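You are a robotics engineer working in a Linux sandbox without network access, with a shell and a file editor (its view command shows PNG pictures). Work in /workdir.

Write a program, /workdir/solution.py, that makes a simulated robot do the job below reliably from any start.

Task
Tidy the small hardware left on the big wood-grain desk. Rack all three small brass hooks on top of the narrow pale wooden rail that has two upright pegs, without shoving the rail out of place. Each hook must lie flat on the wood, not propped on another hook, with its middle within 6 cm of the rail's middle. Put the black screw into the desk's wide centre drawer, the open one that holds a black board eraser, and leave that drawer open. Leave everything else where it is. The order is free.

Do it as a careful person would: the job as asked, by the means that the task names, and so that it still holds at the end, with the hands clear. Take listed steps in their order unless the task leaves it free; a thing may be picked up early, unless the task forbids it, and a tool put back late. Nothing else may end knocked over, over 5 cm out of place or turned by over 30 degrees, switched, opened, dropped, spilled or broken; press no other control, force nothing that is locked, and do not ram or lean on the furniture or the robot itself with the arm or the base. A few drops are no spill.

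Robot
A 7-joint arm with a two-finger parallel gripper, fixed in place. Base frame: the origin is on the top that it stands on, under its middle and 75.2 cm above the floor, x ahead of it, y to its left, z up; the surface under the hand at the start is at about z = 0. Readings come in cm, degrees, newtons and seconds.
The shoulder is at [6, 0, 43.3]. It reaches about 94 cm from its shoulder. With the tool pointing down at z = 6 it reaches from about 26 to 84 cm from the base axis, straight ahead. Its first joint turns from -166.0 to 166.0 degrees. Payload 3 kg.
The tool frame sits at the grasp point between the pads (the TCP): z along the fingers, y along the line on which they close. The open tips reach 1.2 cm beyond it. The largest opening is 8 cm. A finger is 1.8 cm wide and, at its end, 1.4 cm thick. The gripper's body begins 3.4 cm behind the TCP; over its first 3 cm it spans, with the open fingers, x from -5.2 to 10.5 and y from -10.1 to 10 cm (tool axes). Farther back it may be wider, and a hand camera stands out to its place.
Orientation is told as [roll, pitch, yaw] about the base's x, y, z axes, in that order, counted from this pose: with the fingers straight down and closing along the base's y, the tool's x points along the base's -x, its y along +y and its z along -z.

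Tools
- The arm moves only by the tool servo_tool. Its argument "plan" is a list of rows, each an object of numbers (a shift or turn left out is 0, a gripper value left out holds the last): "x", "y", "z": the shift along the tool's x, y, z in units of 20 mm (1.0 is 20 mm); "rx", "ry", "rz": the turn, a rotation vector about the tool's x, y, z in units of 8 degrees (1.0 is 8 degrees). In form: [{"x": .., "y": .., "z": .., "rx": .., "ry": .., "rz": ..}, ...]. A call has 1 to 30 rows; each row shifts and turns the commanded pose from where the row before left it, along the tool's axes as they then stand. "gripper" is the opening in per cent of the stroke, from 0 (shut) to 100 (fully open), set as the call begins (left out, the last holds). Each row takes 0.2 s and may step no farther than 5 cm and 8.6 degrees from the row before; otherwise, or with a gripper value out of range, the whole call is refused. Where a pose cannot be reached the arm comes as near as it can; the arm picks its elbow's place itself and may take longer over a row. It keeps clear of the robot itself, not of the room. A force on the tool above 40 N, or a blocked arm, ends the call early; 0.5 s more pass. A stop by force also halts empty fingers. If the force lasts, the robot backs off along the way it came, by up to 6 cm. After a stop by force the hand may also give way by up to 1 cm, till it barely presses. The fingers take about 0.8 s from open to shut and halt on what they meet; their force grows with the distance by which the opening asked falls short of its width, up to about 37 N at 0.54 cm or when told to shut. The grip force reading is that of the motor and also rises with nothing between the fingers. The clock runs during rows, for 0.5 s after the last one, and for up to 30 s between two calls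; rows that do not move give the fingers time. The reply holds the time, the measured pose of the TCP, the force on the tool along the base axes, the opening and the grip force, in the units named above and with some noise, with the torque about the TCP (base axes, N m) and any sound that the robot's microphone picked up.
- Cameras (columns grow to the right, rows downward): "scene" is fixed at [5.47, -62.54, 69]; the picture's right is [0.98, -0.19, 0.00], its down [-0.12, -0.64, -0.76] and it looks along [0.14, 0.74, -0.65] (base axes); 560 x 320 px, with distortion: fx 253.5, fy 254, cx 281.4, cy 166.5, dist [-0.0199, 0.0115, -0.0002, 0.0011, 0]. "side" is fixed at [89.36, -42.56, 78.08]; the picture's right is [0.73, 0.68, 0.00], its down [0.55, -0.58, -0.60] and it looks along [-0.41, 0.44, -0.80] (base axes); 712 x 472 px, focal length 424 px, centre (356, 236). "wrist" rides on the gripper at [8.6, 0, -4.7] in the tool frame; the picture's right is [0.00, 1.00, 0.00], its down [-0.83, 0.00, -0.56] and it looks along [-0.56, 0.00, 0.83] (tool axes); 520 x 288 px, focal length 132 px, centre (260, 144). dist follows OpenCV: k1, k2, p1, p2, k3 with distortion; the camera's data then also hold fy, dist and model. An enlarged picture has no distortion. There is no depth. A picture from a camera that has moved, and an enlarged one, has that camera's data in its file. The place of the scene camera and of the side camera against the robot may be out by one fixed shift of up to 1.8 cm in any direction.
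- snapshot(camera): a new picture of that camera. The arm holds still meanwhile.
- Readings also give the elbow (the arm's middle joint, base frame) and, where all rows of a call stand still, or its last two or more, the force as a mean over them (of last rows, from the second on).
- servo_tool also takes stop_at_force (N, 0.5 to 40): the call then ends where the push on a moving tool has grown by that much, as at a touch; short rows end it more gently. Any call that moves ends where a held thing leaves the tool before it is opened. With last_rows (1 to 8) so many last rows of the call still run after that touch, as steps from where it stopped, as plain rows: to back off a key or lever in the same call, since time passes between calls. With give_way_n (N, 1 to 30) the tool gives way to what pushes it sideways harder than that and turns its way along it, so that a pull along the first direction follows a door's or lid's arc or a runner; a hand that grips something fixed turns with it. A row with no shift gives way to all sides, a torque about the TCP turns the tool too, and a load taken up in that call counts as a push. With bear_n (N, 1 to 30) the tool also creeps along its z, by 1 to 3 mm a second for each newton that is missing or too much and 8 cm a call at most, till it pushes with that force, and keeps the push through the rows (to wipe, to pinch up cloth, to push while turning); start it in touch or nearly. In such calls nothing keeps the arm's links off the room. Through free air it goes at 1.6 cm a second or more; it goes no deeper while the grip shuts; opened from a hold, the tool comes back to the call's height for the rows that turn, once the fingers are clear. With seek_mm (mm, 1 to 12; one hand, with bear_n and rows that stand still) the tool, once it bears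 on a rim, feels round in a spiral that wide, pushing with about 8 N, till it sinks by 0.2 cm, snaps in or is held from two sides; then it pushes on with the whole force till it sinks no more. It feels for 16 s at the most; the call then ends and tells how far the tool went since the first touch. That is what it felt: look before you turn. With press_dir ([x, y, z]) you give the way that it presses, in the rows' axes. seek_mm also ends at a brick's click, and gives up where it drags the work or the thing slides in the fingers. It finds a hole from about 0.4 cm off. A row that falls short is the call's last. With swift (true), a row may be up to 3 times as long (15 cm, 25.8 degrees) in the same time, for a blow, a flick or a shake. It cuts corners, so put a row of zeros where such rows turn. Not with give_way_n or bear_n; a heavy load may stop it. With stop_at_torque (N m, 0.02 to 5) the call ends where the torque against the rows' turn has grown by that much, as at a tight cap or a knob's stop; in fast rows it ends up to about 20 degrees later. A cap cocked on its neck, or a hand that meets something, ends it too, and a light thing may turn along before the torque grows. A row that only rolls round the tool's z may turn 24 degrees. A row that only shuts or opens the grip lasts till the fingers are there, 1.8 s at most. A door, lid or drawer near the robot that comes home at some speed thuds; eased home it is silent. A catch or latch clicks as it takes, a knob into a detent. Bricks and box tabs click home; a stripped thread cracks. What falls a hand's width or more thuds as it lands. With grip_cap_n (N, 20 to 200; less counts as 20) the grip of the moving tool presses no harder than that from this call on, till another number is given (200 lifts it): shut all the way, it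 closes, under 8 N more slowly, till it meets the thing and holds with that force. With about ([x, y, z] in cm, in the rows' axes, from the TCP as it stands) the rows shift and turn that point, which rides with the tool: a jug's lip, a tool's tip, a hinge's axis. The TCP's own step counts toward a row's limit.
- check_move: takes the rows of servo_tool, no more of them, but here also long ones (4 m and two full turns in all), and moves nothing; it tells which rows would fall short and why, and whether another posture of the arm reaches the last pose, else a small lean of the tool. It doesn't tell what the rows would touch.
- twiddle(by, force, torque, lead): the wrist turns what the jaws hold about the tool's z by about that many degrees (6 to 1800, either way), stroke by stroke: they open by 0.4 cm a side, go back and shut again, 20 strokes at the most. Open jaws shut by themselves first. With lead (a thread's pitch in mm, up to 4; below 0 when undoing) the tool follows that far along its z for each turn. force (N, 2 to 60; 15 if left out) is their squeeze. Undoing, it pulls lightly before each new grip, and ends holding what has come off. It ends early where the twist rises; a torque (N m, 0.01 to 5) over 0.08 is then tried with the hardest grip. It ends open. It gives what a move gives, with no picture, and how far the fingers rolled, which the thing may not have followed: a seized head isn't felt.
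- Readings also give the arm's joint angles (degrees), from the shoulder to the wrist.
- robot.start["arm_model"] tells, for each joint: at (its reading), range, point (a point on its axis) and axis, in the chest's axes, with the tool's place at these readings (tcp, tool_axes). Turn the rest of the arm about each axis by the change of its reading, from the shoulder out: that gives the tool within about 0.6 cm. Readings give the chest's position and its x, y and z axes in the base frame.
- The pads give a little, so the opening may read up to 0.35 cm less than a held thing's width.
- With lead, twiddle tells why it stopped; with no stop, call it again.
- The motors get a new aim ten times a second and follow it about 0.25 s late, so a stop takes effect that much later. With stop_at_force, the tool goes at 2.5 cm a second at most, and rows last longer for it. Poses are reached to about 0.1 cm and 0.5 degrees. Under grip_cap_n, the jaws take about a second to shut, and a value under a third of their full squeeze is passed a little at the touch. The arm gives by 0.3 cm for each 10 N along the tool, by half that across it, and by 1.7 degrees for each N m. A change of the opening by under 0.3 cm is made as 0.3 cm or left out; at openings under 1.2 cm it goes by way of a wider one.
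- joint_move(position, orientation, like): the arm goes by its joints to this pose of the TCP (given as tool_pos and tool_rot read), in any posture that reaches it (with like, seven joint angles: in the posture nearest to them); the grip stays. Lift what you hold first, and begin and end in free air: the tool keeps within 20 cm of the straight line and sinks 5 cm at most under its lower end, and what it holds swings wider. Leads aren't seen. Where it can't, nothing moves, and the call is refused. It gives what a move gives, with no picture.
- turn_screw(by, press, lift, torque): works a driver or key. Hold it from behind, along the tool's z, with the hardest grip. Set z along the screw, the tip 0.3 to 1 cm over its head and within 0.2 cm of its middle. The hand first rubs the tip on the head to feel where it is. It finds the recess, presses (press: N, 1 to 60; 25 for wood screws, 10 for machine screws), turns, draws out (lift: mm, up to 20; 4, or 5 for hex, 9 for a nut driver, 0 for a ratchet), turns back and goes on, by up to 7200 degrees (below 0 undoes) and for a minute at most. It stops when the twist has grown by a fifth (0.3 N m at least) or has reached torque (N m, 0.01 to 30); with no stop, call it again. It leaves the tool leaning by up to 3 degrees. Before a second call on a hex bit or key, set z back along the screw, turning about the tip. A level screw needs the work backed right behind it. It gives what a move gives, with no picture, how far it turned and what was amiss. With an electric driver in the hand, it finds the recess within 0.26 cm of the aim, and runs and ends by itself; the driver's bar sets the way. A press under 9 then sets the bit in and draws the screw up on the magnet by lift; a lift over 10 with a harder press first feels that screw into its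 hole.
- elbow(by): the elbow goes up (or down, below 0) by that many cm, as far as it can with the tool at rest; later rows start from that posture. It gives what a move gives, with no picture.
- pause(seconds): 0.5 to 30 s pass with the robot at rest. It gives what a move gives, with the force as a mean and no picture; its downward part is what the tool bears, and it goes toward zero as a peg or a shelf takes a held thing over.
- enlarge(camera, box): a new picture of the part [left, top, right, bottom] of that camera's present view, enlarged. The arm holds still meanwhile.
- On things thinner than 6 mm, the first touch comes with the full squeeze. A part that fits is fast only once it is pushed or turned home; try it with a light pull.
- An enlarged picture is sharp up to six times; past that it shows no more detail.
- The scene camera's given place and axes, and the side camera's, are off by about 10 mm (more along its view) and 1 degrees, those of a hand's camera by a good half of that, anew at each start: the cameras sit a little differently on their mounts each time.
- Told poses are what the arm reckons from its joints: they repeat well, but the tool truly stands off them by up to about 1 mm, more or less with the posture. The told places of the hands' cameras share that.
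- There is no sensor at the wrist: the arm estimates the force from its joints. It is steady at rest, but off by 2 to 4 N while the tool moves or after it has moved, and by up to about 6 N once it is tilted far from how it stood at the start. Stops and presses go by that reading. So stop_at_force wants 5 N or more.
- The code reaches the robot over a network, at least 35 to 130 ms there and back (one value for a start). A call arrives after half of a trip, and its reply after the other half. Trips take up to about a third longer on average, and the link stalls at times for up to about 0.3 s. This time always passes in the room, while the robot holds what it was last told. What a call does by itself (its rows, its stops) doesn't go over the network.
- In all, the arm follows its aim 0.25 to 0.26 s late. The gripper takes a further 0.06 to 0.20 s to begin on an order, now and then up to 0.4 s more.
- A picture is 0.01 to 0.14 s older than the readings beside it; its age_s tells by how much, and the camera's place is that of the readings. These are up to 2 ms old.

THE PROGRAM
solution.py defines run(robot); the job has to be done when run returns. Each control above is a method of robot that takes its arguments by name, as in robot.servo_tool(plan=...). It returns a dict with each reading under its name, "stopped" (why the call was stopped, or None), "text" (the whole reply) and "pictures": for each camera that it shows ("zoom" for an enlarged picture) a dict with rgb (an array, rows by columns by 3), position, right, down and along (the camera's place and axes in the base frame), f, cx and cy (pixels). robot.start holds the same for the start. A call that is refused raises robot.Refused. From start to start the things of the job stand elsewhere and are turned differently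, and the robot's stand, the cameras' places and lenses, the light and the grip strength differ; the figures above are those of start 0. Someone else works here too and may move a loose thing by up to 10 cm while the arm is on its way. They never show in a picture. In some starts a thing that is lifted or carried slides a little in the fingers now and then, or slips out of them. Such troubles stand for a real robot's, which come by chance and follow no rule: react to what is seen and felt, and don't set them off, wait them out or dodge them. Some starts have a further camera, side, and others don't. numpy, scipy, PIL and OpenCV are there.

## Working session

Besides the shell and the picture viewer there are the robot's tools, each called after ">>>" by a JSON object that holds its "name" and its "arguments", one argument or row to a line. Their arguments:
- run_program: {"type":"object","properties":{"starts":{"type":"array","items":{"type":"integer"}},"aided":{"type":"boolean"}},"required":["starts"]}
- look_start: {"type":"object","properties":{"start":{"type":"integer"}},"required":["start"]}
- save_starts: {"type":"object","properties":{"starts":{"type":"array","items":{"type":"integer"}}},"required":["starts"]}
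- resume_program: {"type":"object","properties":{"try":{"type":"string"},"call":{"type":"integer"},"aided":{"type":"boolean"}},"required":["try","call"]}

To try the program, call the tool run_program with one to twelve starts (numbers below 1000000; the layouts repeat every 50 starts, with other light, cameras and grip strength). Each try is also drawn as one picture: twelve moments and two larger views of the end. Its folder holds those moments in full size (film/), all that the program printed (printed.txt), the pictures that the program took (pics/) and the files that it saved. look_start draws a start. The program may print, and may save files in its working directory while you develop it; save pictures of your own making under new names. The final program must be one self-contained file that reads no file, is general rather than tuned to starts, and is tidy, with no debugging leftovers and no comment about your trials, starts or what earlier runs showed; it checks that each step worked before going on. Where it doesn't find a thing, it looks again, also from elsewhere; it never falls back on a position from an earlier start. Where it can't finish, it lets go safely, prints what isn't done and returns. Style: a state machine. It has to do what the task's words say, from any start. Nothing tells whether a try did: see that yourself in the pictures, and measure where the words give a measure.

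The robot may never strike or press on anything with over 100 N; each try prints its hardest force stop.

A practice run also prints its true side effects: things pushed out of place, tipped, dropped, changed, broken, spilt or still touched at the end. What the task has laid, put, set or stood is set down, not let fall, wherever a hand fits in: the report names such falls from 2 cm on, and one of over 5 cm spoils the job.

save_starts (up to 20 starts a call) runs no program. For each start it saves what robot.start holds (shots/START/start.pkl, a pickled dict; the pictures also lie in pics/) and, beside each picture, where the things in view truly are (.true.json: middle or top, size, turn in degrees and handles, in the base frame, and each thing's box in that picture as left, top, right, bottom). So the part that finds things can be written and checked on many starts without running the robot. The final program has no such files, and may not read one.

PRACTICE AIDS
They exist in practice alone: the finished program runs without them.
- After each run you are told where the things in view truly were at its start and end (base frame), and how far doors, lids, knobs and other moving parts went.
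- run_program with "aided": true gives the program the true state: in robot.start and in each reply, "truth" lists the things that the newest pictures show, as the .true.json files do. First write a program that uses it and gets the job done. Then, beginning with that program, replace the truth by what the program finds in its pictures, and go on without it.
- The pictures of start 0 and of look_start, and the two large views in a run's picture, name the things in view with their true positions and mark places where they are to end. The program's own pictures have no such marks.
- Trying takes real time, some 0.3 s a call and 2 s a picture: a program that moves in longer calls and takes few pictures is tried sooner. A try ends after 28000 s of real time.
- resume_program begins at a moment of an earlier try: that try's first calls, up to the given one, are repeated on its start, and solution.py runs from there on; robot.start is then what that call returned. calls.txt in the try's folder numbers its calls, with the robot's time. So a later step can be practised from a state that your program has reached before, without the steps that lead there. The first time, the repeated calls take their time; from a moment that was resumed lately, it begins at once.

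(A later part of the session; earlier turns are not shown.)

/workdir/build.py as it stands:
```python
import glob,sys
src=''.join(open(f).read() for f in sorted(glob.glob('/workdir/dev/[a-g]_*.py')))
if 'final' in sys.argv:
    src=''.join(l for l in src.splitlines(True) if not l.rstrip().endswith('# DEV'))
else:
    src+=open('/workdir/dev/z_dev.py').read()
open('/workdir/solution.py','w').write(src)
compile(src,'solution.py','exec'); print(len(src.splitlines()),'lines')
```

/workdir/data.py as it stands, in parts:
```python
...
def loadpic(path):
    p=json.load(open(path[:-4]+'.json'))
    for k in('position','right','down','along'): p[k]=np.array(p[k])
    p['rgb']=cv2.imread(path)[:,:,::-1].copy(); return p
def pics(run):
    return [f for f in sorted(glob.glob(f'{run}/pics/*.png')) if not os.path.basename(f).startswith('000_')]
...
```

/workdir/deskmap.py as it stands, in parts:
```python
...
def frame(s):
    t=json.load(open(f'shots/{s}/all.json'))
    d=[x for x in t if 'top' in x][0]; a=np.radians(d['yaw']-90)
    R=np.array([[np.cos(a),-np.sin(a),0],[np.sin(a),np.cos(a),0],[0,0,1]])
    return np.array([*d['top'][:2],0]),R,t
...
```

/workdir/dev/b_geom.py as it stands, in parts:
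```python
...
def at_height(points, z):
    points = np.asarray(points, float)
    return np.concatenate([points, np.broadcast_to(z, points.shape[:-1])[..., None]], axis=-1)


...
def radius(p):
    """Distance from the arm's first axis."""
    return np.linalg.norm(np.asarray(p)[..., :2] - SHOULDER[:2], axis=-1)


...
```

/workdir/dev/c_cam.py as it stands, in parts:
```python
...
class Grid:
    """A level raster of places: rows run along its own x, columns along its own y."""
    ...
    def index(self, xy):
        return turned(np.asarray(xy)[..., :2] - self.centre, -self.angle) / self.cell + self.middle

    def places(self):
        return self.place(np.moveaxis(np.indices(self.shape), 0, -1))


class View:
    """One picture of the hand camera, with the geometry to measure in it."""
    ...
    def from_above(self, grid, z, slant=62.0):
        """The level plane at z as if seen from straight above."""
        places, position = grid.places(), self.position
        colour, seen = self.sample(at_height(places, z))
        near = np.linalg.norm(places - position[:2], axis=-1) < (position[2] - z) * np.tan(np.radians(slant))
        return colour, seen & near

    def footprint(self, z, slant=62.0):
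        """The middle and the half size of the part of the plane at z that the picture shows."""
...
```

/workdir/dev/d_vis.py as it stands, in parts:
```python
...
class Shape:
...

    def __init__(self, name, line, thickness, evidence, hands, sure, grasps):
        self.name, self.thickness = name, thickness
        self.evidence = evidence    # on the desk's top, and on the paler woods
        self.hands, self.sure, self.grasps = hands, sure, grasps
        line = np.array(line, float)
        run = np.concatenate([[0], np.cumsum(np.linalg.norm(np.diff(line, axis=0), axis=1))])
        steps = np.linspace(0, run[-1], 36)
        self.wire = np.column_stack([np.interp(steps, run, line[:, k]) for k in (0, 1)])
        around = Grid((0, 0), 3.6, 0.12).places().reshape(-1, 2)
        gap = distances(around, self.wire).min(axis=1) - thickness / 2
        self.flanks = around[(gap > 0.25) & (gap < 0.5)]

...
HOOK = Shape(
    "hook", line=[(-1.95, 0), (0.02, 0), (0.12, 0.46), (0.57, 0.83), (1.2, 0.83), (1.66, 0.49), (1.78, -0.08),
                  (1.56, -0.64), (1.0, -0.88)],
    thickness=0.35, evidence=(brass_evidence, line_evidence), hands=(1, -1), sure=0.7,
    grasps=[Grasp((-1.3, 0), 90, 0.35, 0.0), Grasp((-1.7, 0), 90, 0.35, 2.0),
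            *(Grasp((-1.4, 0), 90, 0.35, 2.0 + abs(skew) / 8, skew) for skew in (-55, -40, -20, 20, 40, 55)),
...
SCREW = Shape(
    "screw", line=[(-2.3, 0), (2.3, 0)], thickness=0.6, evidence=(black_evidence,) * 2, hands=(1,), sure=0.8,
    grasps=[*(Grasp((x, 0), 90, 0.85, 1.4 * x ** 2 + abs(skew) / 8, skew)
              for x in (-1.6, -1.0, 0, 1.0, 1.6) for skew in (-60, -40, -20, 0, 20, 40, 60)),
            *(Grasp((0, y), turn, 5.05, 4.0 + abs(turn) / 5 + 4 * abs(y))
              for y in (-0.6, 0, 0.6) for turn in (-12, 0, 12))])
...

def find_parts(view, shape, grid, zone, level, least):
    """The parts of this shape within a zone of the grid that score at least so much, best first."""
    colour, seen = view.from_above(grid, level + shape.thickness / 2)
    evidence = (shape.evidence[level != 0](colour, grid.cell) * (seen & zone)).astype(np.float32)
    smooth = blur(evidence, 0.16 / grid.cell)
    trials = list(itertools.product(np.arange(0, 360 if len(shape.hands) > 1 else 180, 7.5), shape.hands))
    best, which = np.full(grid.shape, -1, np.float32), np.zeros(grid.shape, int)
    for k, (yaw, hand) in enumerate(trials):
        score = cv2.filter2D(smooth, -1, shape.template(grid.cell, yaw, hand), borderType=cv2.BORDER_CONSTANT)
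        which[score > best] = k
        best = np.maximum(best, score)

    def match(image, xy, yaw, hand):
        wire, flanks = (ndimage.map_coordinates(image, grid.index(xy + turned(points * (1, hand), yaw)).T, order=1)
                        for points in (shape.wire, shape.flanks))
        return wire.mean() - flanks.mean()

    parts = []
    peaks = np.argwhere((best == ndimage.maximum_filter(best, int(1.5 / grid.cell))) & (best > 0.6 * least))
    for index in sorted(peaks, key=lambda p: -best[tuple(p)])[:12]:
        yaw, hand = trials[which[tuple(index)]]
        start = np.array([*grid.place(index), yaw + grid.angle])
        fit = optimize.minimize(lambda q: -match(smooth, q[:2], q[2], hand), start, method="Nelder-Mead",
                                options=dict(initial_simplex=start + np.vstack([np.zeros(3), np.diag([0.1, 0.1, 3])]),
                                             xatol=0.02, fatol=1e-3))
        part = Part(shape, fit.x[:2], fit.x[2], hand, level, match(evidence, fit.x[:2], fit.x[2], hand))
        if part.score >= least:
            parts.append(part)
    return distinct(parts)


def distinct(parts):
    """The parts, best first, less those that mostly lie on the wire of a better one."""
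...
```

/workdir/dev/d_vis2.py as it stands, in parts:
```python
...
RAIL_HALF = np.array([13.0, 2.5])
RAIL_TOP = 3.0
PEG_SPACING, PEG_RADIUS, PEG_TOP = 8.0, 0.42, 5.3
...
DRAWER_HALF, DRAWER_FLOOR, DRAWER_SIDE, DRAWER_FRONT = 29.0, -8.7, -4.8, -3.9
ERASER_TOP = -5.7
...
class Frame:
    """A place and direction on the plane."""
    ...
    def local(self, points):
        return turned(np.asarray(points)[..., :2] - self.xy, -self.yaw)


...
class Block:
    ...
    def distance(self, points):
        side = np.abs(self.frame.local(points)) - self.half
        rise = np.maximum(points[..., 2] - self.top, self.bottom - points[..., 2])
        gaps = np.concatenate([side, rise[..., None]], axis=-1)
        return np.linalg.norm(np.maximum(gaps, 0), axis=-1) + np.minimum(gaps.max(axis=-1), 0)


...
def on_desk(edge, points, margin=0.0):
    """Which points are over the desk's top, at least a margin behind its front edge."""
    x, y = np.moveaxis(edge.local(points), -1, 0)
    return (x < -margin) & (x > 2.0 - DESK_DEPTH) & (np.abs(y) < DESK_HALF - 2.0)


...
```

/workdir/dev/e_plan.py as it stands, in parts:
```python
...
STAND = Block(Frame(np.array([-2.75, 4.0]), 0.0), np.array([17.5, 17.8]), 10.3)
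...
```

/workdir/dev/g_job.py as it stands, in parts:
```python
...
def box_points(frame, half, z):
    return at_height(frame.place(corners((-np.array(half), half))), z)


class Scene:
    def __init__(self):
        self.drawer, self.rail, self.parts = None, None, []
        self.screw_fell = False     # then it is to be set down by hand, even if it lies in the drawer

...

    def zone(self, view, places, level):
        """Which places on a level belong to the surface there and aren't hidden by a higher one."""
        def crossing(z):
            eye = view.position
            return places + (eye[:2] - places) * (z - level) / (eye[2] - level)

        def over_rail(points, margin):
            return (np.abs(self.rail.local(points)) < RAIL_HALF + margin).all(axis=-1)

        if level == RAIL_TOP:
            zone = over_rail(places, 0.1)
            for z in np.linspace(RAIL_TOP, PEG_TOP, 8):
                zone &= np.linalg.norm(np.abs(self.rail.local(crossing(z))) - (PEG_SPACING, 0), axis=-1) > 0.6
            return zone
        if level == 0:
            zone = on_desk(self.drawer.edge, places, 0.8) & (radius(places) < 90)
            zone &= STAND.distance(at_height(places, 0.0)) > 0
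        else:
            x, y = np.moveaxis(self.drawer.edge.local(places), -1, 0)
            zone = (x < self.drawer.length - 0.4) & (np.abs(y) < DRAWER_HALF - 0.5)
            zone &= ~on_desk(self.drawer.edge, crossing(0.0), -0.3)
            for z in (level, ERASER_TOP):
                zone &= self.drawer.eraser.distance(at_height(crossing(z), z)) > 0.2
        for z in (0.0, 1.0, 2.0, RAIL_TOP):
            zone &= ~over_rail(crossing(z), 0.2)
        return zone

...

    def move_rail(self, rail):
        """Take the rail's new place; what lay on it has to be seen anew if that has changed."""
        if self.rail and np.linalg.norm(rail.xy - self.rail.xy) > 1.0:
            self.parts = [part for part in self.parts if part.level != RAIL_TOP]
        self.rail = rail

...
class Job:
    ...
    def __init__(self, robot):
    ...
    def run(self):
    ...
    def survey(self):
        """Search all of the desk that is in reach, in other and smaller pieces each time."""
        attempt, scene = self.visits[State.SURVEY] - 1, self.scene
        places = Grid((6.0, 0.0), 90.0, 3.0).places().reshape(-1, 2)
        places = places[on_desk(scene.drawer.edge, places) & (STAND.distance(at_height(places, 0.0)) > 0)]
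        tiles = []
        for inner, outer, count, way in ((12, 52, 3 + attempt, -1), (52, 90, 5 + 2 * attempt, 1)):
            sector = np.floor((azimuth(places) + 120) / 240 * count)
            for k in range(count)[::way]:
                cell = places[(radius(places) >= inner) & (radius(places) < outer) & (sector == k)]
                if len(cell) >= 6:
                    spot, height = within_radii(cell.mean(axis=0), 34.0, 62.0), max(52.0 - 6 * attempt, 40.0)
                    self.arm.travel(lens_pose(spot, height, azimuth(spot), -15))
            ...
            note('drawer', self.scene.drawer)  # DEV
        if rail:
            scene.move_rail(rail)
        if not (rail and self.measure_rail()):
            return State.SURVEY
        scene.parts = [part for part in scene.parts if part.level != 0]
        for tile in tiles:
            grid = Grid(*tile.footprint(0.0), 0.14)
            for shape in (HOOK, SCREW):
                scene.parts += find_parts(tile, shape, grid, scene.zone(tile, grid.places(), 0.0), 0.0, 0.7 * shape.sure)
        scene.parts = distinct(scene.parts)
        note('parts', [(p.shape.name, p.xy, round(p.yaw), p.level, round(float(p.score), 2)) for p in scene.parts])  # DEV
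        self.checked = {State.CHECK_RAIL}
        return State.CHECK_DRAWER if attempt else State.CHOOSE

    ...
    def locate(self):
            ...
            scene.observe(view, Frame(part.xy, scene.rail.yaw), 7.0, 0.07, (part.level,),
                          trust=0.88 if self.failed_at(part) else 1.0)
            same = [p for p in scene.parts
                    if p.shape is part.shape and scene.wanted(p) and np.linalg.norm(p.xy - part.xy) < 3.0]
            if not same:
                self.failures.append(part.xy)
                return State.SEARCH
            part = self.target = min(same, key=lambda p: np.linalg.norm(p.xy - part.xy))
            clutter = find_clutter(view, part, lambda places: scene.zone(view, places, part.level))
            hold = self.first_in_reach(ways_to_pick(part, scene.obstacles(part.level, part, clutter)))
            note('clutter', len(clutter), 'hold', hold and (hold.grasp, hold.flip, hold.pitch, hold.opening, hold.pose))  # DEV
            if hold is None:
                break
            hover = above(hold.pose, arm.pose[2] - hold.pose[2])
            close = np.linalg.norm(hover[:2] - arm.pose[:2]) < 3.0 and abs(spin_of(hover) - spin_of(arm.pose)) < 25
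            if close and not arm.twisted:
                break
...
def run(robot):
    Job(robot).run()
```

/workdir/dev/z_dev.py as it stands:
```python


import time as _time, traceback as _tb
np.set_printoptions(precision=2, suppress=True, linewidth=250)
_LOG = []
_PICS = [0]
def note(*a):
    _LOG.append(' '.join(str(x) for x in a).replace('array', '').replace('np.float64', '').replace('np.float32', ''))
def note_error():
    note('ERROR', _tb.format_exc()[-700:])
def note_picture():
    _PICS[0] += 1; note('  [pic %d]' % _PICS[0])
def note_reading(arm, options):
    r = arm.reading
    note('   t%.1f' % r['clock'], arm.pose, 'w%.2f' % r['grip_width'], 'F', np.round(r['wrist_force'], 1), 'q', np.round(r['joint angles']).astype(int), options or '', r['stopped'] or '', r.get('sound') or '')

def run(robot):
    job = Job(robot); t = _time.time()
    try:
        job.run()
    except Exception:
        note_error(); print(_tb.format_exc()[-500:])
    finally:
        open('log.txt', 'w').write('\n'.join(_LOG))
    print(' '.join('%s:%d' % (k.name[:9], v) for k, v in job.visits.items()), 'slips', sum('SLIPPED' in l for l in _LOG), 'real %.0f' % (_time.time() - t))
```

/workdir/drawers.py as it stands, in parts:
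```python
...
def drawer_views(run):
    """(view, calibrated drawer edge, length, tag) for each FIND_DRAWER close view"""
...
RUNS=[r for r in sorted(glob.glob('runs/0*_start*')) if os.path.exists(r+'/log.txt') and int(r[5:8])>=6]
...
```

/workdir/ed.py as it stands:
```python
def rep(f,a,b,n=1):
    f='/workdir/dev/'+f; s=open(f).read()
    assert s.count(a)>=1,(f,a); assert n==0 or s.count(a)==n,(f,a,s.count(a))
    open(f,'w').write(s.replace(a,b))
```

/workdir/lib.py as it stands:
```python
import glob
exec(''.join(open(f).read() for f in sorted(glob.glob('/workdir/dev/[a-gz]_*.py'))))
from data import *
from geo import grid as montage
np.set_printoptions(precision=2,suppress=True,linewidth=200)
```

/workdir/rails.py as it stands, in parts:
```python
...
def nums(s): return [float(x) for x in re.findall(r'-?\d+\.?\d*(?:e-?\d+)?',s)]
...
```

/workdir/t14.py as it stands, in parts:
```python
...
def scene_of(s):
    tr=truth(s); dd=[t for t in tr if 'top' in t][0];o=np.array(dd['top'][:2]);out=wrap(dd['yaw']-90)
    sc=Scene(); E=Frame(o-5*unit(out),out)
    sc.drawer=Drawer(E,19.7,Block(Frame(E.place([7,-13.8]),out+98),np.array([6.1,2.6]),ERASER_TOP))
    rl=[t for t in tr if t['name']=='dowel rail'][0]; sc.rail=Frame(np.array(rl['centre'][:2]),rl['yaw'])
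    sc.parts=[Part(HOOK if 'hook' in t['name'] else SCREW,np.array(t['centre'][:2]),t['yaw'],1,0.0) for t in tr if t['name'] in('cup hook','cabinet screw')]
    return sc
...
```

View /workdir/view/a.png

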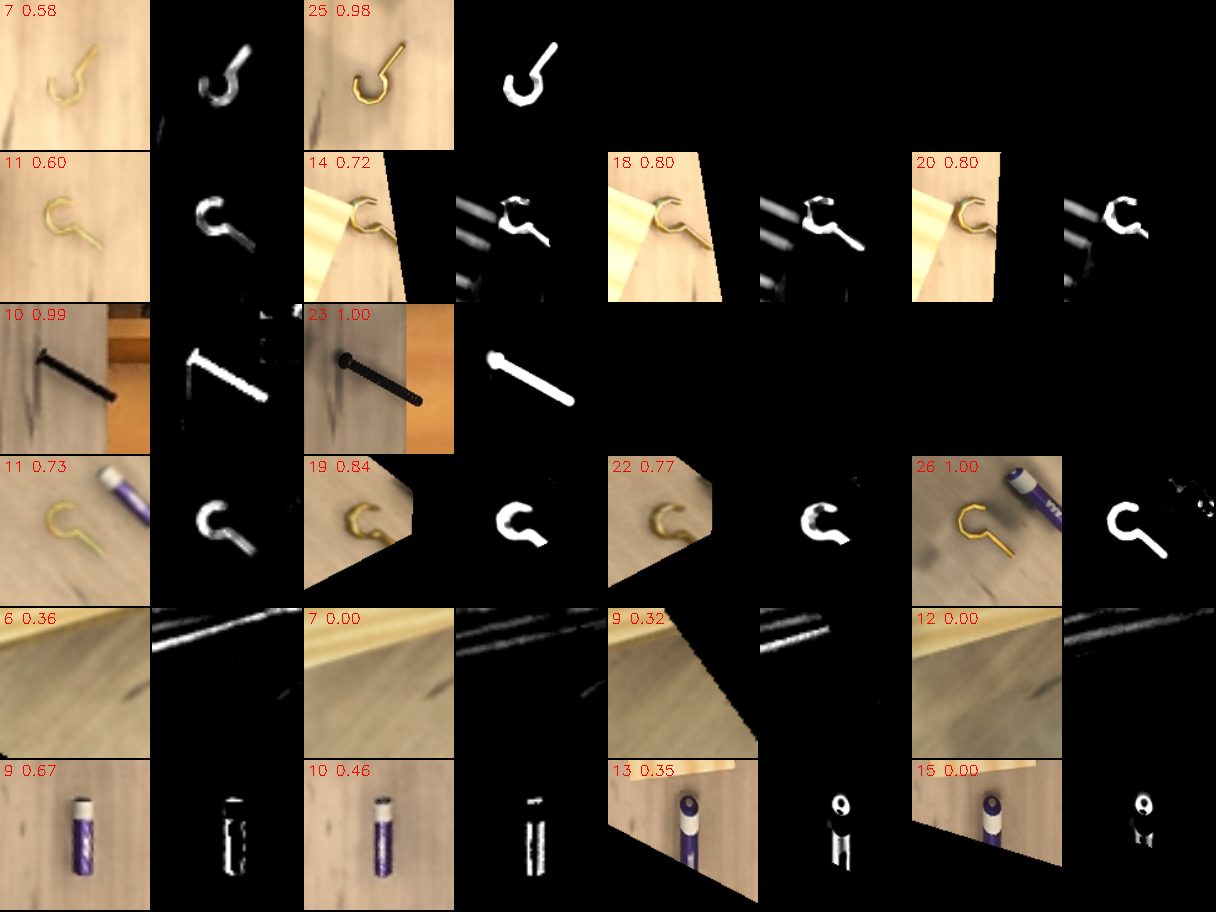

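```bash
cd /workdir && python - <<'EOF'
from ed import rep
s=open('dev/g_job.py').read()
a=s.index('    def zone('); b=s.index('    def move_rail(')
new='''    def zone(self, view, places, level, overhang=2.0):
        """Which places on a level belong to the surface there and aren't hidden by a higher one."""
        def crossing(z):
            eye = view.position
            return places + (eye[:2] - places) * (z - level) / (eye[2] - level)

        def over_rail(points, margin):
            return (np.abs(self.rail.local(points)) < RAIL_HALF + margin).all(axis=-1)

        if level == RAIL_TOP:
            zone = over_rail(places, 0.1)
            for z in np.linspace(RAIL_TOP, PEG_TOP, 8):
                zone &= np.linalg.norm(np.abs(self.rail.local(crossing(z))) - (PEG_SPACING, 0), axis=-1) > 0.6
            return zone
        if level == 0:
            zone = on_desk(self.drawer.edge, places, -overhang) & (radius(places) < 92)
            zone &= STAND.distance(at_height(places, 0.0)) > 0
        else:
            x, y = np.moveaxis(self.drawer.edge.local(places), -1, 0)
            zone = (x < self.drawer.length - 0.4) & (np.abs(y) < DRAWER_HALF - 0.5)
            zone &= ~on_desk(self.drawer.edge, crossing(0.0), -0.3)
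            for z in (level, ERASER_TOP):
                zone &= self.drawer.eraser.distance(at_height(crossing(z), z)) > 0.2
        for z in (0.0, 1.0, 2.0, RAIL_TOP):
            zone &= ~over_rail(crossing(z), 0.2)
        return zone

    def borne(self, part):
        """Whether the part could lie there; a line along the edge of the rail or the desk is a shadow."""
        if part.level == RAIL_TOP:
            return (np.abs(self.rail.local(part.xy)) < RAIL_HALF - 0.4).all()
        return part.level != 0 or on_desk(self.drawer.edge, part.xy) and on_desk(self.drawer.edge, part.wire, 0.8).any()

    def sightings(self, view, grid, zone, level):
        """The parts, faint ones too, that the view shows within a zone of the grid."""
        return [part for shape in (HOOK, SCREW) for part in find_parts(view, shape, grid, zone, level)
                if self.borne(part)]

    def observe(self, view, frame, half, cell, levels, trust=1.0):
        """Replace what is known of the parts within a region by what the view shows there."""
        grid = Grid(frame.xy, half, cell, frame.yaw)
        for level in levels:
            zone = self.zone(view, grid.places(), level) & view.from_above(grid, level)[1]
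            if zone.sum() * cell ** 2 < 8.0:
                continue
            least = trust * (0.85 if level == RAIL_TOP else 1.0)
            found = distinct([part for part in self.sightings(view, grid, zone, level)
                              if part.score >= least * part.shape.sure or self.expected(part)])
            note('found', level, [(p.shape.name, p.xy, round(p.yaw), p.hand, round(float(p.score), 2)) for p in found])  # DEV

            def outdated(part):
                in_view = ndimage.map_coordinates(zone, grid.index(part.wire).T, order=0).mean()
                return (in_view > (0.7 if level == RAIL_TOP else 0.99)
                        or any(np.linalg.norm(part.xy - new.xy) < 1.5 for new in found))

            self.parts = found + [part for part in self.parts if part.level != level or not outdated(part)]

    def expected(self, part):
        """Whether such a part is known to have been laid there, so that a faint sight of it will do."""
        return any(p.shape is part.shape and p.level == part.level != 0 and np.linalg.norm(p.xy - part.xy) < 1.0
                   for p in self.parts)

'''
open('dev/g_job.py','w').write(s[:a]+new+s[b:])
rep('g_job.py','''            for shape in (HOOK, SCREW):
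                scene.parts += find_parts(tile, shape, grid, scene.zone(tile, grid.places(), 0.0), 0.0, 0.7 * shape.sure)
''','''            scene.parts += scene.sightings(tile, grid, scene.zone(tile, grid.places(), 0.0), 0.0)
''')
rep('g_job.py','scene.zone(view, places, part.level))','scene.zone(view, places, part.level, -0.5))')
rep('g_job.py','places = places[on_desk(scene.drawer.edge, places) &','places = places[on_desk(scene.drawer.edge, places, -3.0) &')
rep('d_vis.py','''def find_parts(view, shape, grid, zone, level, least):
    """The parts of this shape within a zone of the grid that score at least so much, best first."""''','''def find_parts(view, shape, grid, zone, level):
    """What may be parts of this shape within a zone of the grid, best first."""''')
rep('d_vis.py','(best > 0.6 * least)','(best > 0.6 * shape.faint)')
rep('d_vis.py','if part.score >= least:','if part.score >= shape.faint:')
rep('d_vis.py','''    def __init__(self, name, line, thickness, evidence, hands, sure, grasps):
        self.name, self.thickness = name, thickness
        self.evidence = evidence    # on the desk's top, and on the paler woods
        self.hands, self.sure, self.grasps = hands, sure, grasps
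''','''    def __init__(self, line, thickness, evidence, hands, faint, sure, grasps):
        self.thickness, self.hands, self.grasps = thickness, hands, grasps
        self.evidence = evidence                # on the desk's top, and on the paler woods
        self.faint, self.sure = faint, sure     # the scores that merit a closer look, and that settle it
''')
rep('d_vis.py','''    "hook", line=[(-1.95, 0), (0.02, 0), (0.12, 0.46), (0.57, 0.83), (1.2, 0.83), (1.66, 0.49), (1.78, -0.08),
                  (1.56, -0.64), (1.0, -0.88)],''','''    line=[(-1.95, 0), (0.02, 0), (0.12, 0.46), (0.57, 0.83), (1.2, 0.83), (1.66, 0.49), (1.78, -0.08),
          (1.56, -0.64), (1.0, -0.88)],''')
rep('d_vis.py','hands=(1, -1), sure=0.7,','hands=(1, -1), faint=0.4, sure=0.7,')
rep('d_vis.py','''    "screw", line=[(-2.3, 0), (2.3, 0)], thickness=0.6, evidence=(black_evidence,) * 2, hands=(1,), sure=0.8,''','''    line=[(-2.3, 0), (2.3, 0)], thickness=0.6, evidence=(black_evidence,) * 2, hands=(1,), faint=0.56, sure=0.8,''')
s=open('dev/z_dev.py').read()
open('dev/z_dev.py','w').write(s.replace("_LOG = []","HOOK.name, SCREW.name = 'hook', 'screw'\n_LOG = []"))
EOF
python build.py
cat > u9.py <<'EOF'
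from drawers import *
from t14 import scene_of
from multiprocessing import Pool
HOOK.faint=0.25; SCREW.faint=0.45
def job(run):
    cv2.setNumThreads(1)
    s=int(run.split('start')[1]); sc=scene_of(s%50); true=sc.parts
    L=open(run+'/log.txt').read().split('\n'); P=pics(run)
    v,edge,length,_=drawer_views(run)[-1]; sc.drawer.edge=edge
    x,y,yaw=nums([l for l in L if l.startswith('rail Frame')][0]); sc.rail=Frame(np.array([x,y]),yaw)
    a=[i for i,l in enumerate(L) if 'SURVEY' in l][0]; b=[i for i,l in enumerate(L) if l.startswith('mount')][0]
    ns=[int(nums(l)[0]) for l in L[a:b] if l.startswith('  [pic')][:-2]; parts=[]
    for n in ns:
        t=View(loadpic(P[n-1]),v.mount); g=Grid(*t.footprint(0.0),0.14)
        parts+=sc.sightings(t,g,sc.zone(t,g.places(),0.0),0.0)
    parts=distinct(parts); ok=lambda p: any(q.shape is p.shape and np.linalg.norm(p.xy-q.xy)<1.5 for q in true)
    f=lambda ps: ' '.join('%s%.2f'%(p.shape.name[0],p.score) for p in ps)
    return f'{run[5:]} true {f([p for p in parts if ok(p)])} | false '+' '.join('%s%.2f@%.0f'%(p.shape.name[0],p.score,edge.local(p.xy)[0]) for p in parts if not ok(p))
with Pool(2) as p:
    for s in p.imap(job,[r for r in RUNS if int(r[5:8])>=12]): print(s,flush=True)
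EOF
time python u9.py
```

```text
1632 lines
012_start10 true s1.00 h0.91 h0.91 h0.87 | false h0.51@-0 h0.45@-0 h0.43@-1 h0.27@-0 h0.26@-0 h0.25@-1
012_start11 true s1.00 h0.98 h0.92 h0.83 | false s0.58@-39
012_start13 true s1.00 h0.99 h0.89 h0.85 | false s0.52@-37 h0.47@-0
012_start14 true s1.00 h0.96 h0.95 h0.84 | false h0.41@-1 h0.38@-0
012_start16 true s1.00 h0.95 h0.91 h0.83 | false 
012_start2 true s1.00 h0.97 h0.94 h0.90 | false s0.59@-23 s0.45@-8 h0.31@-57
012_start5 true s1.00 h0.98 h0.85 h0.85 | false s0.66@-12 h0.34@-0 h0.27@-1
012_start6 true s1.00 h0.97 h0.94 h0.91 | false s0.72@-31 s0.61@-22 h0.33@-63 h0.31@-61 h0.29@-64 h0.26@-34
012_start7 true s1.00 h0.94 h0.91 | false h0.99@-36 h0.70@-0
012_start9 true s1.00 h0.98 h0.98 h0.95 | false s0.58@-36 s0.49@-35
013_start18 true s1.00 h0.99 h0.98 h0.96 | false s0.54@-23 h0.28@-61 h0.27@-64 h0.27@-65
013_start20 true s1.00 h0.96 h0.92 h0.84 | false h0.45@-1 h0.32@-64 h0.26@-62
013_start21 true s0.99 h0.94 h0.90 h0.72 | false s0.52@-38 h0.35@-35
013_start24 true s1.00 h0.97 h0.94 h0.90 | false h0.68@-0 s0.54@-23
013_start25 true s1.00 h0.78 h0.60 h0.57 | false s0.54@-0 h0.48@-0 h0.25@-0
013_start26 true s1.00 h0.97 h0.89 h0.86 | false h0.69@-0 h0.51@-1
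013_start27 true s1.00 h0.99 h0.96 h0.95 | false s0.60@-36 h0.45@-0 h0.35@-0 h0.25@-31
013_start29 true s1.00 h0.98 h0.97 h0.89 | false s0.60@-9 h0.41@-0 h0.25@-65
013_start31 true s0.99 h0.98 h0.94 h0.91 | false s0.64@-23 s0.53@-22 h0.39@-0 h0.29@-1 h0.29@-0 h0.28@-1
013_start34 true h1.00 s0.99 h0.99 h0.98 | false s0.66@-22 s0.50@-22 h0.30@-64 h0.28@-61
013_start37 true s1.00 h0.98 h0.98 h0.97 | false h0.63@-0 h0.35@-61 h0.33@-66 h0.32@-64 h0.27@-66
013_start39 true s1.00 h0.91 h0.77 h0.72 | false h0.64@-0 s0.58@-10 h0.50@-0 h0.35@-15
real	1m57.151s
user	3m40.041s
sys	0m2.411s
```

```bash
cd /workdir && python - <<'EOF'
from t14 import *
H=[];S=[];R=[]
for s in range(40):
    sc=scene_of(s)
    for p in sc.parts: (H if p.shape is HOOK else S).append((round(float(-sc.drawer.edge.local(p.xy)[0]),1),round(float(-sc.drawer.edge.local(p.wire)[:,0].max()),1),s))
    R.append((round(float(-sc.drawer.edge.local(box_points(sc.rail,RAIL_HALF,0.))[:,0].max()),1),s))
print(sorted(H)[:10],sorted(S)[:6],sorted(R)[:6],sep='\n')
EOF
```

```text
[(2.3, 0.4, 29), (2.3, 0.9, 17), (2.4, 1.6, 23), (2.6, 1.1, 2), (2.7, 1.7, 29), (3.3, 2.2, 20), (3.4, 1.5, 37), (3.5, 2.3, 29), (4.1, 2.5, 16), (4.4, 2.5, 39)]
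[(2.0, -0.0, 34), (3.6, 2.5, 16), (4.4, 2.1, 31), (5.0, 2.9, 25), (5.6, 3.7, 4), (5.6, 3.8, 37)]
[(-1.1, 0), (-0.3, 18), (7.0, 17), (8.7, 22), (9.5, 29), (10.3, 5)]
```

```bash
cd /workdir && python - <<'EOF'
from ed import rep
rep('g_job.py','''on_desk(self.drawer.edge, part.xy) and on_desk(self.drawer.edge, part.wire, 0.8).any()''','on_desk(self.drawer.edge, part.xy, 0.9)')
rep('g_job.py','level, overhang=2.0):','level, overhang=1.0):')
EOF
python build.py
```

```text
1632 lines
```

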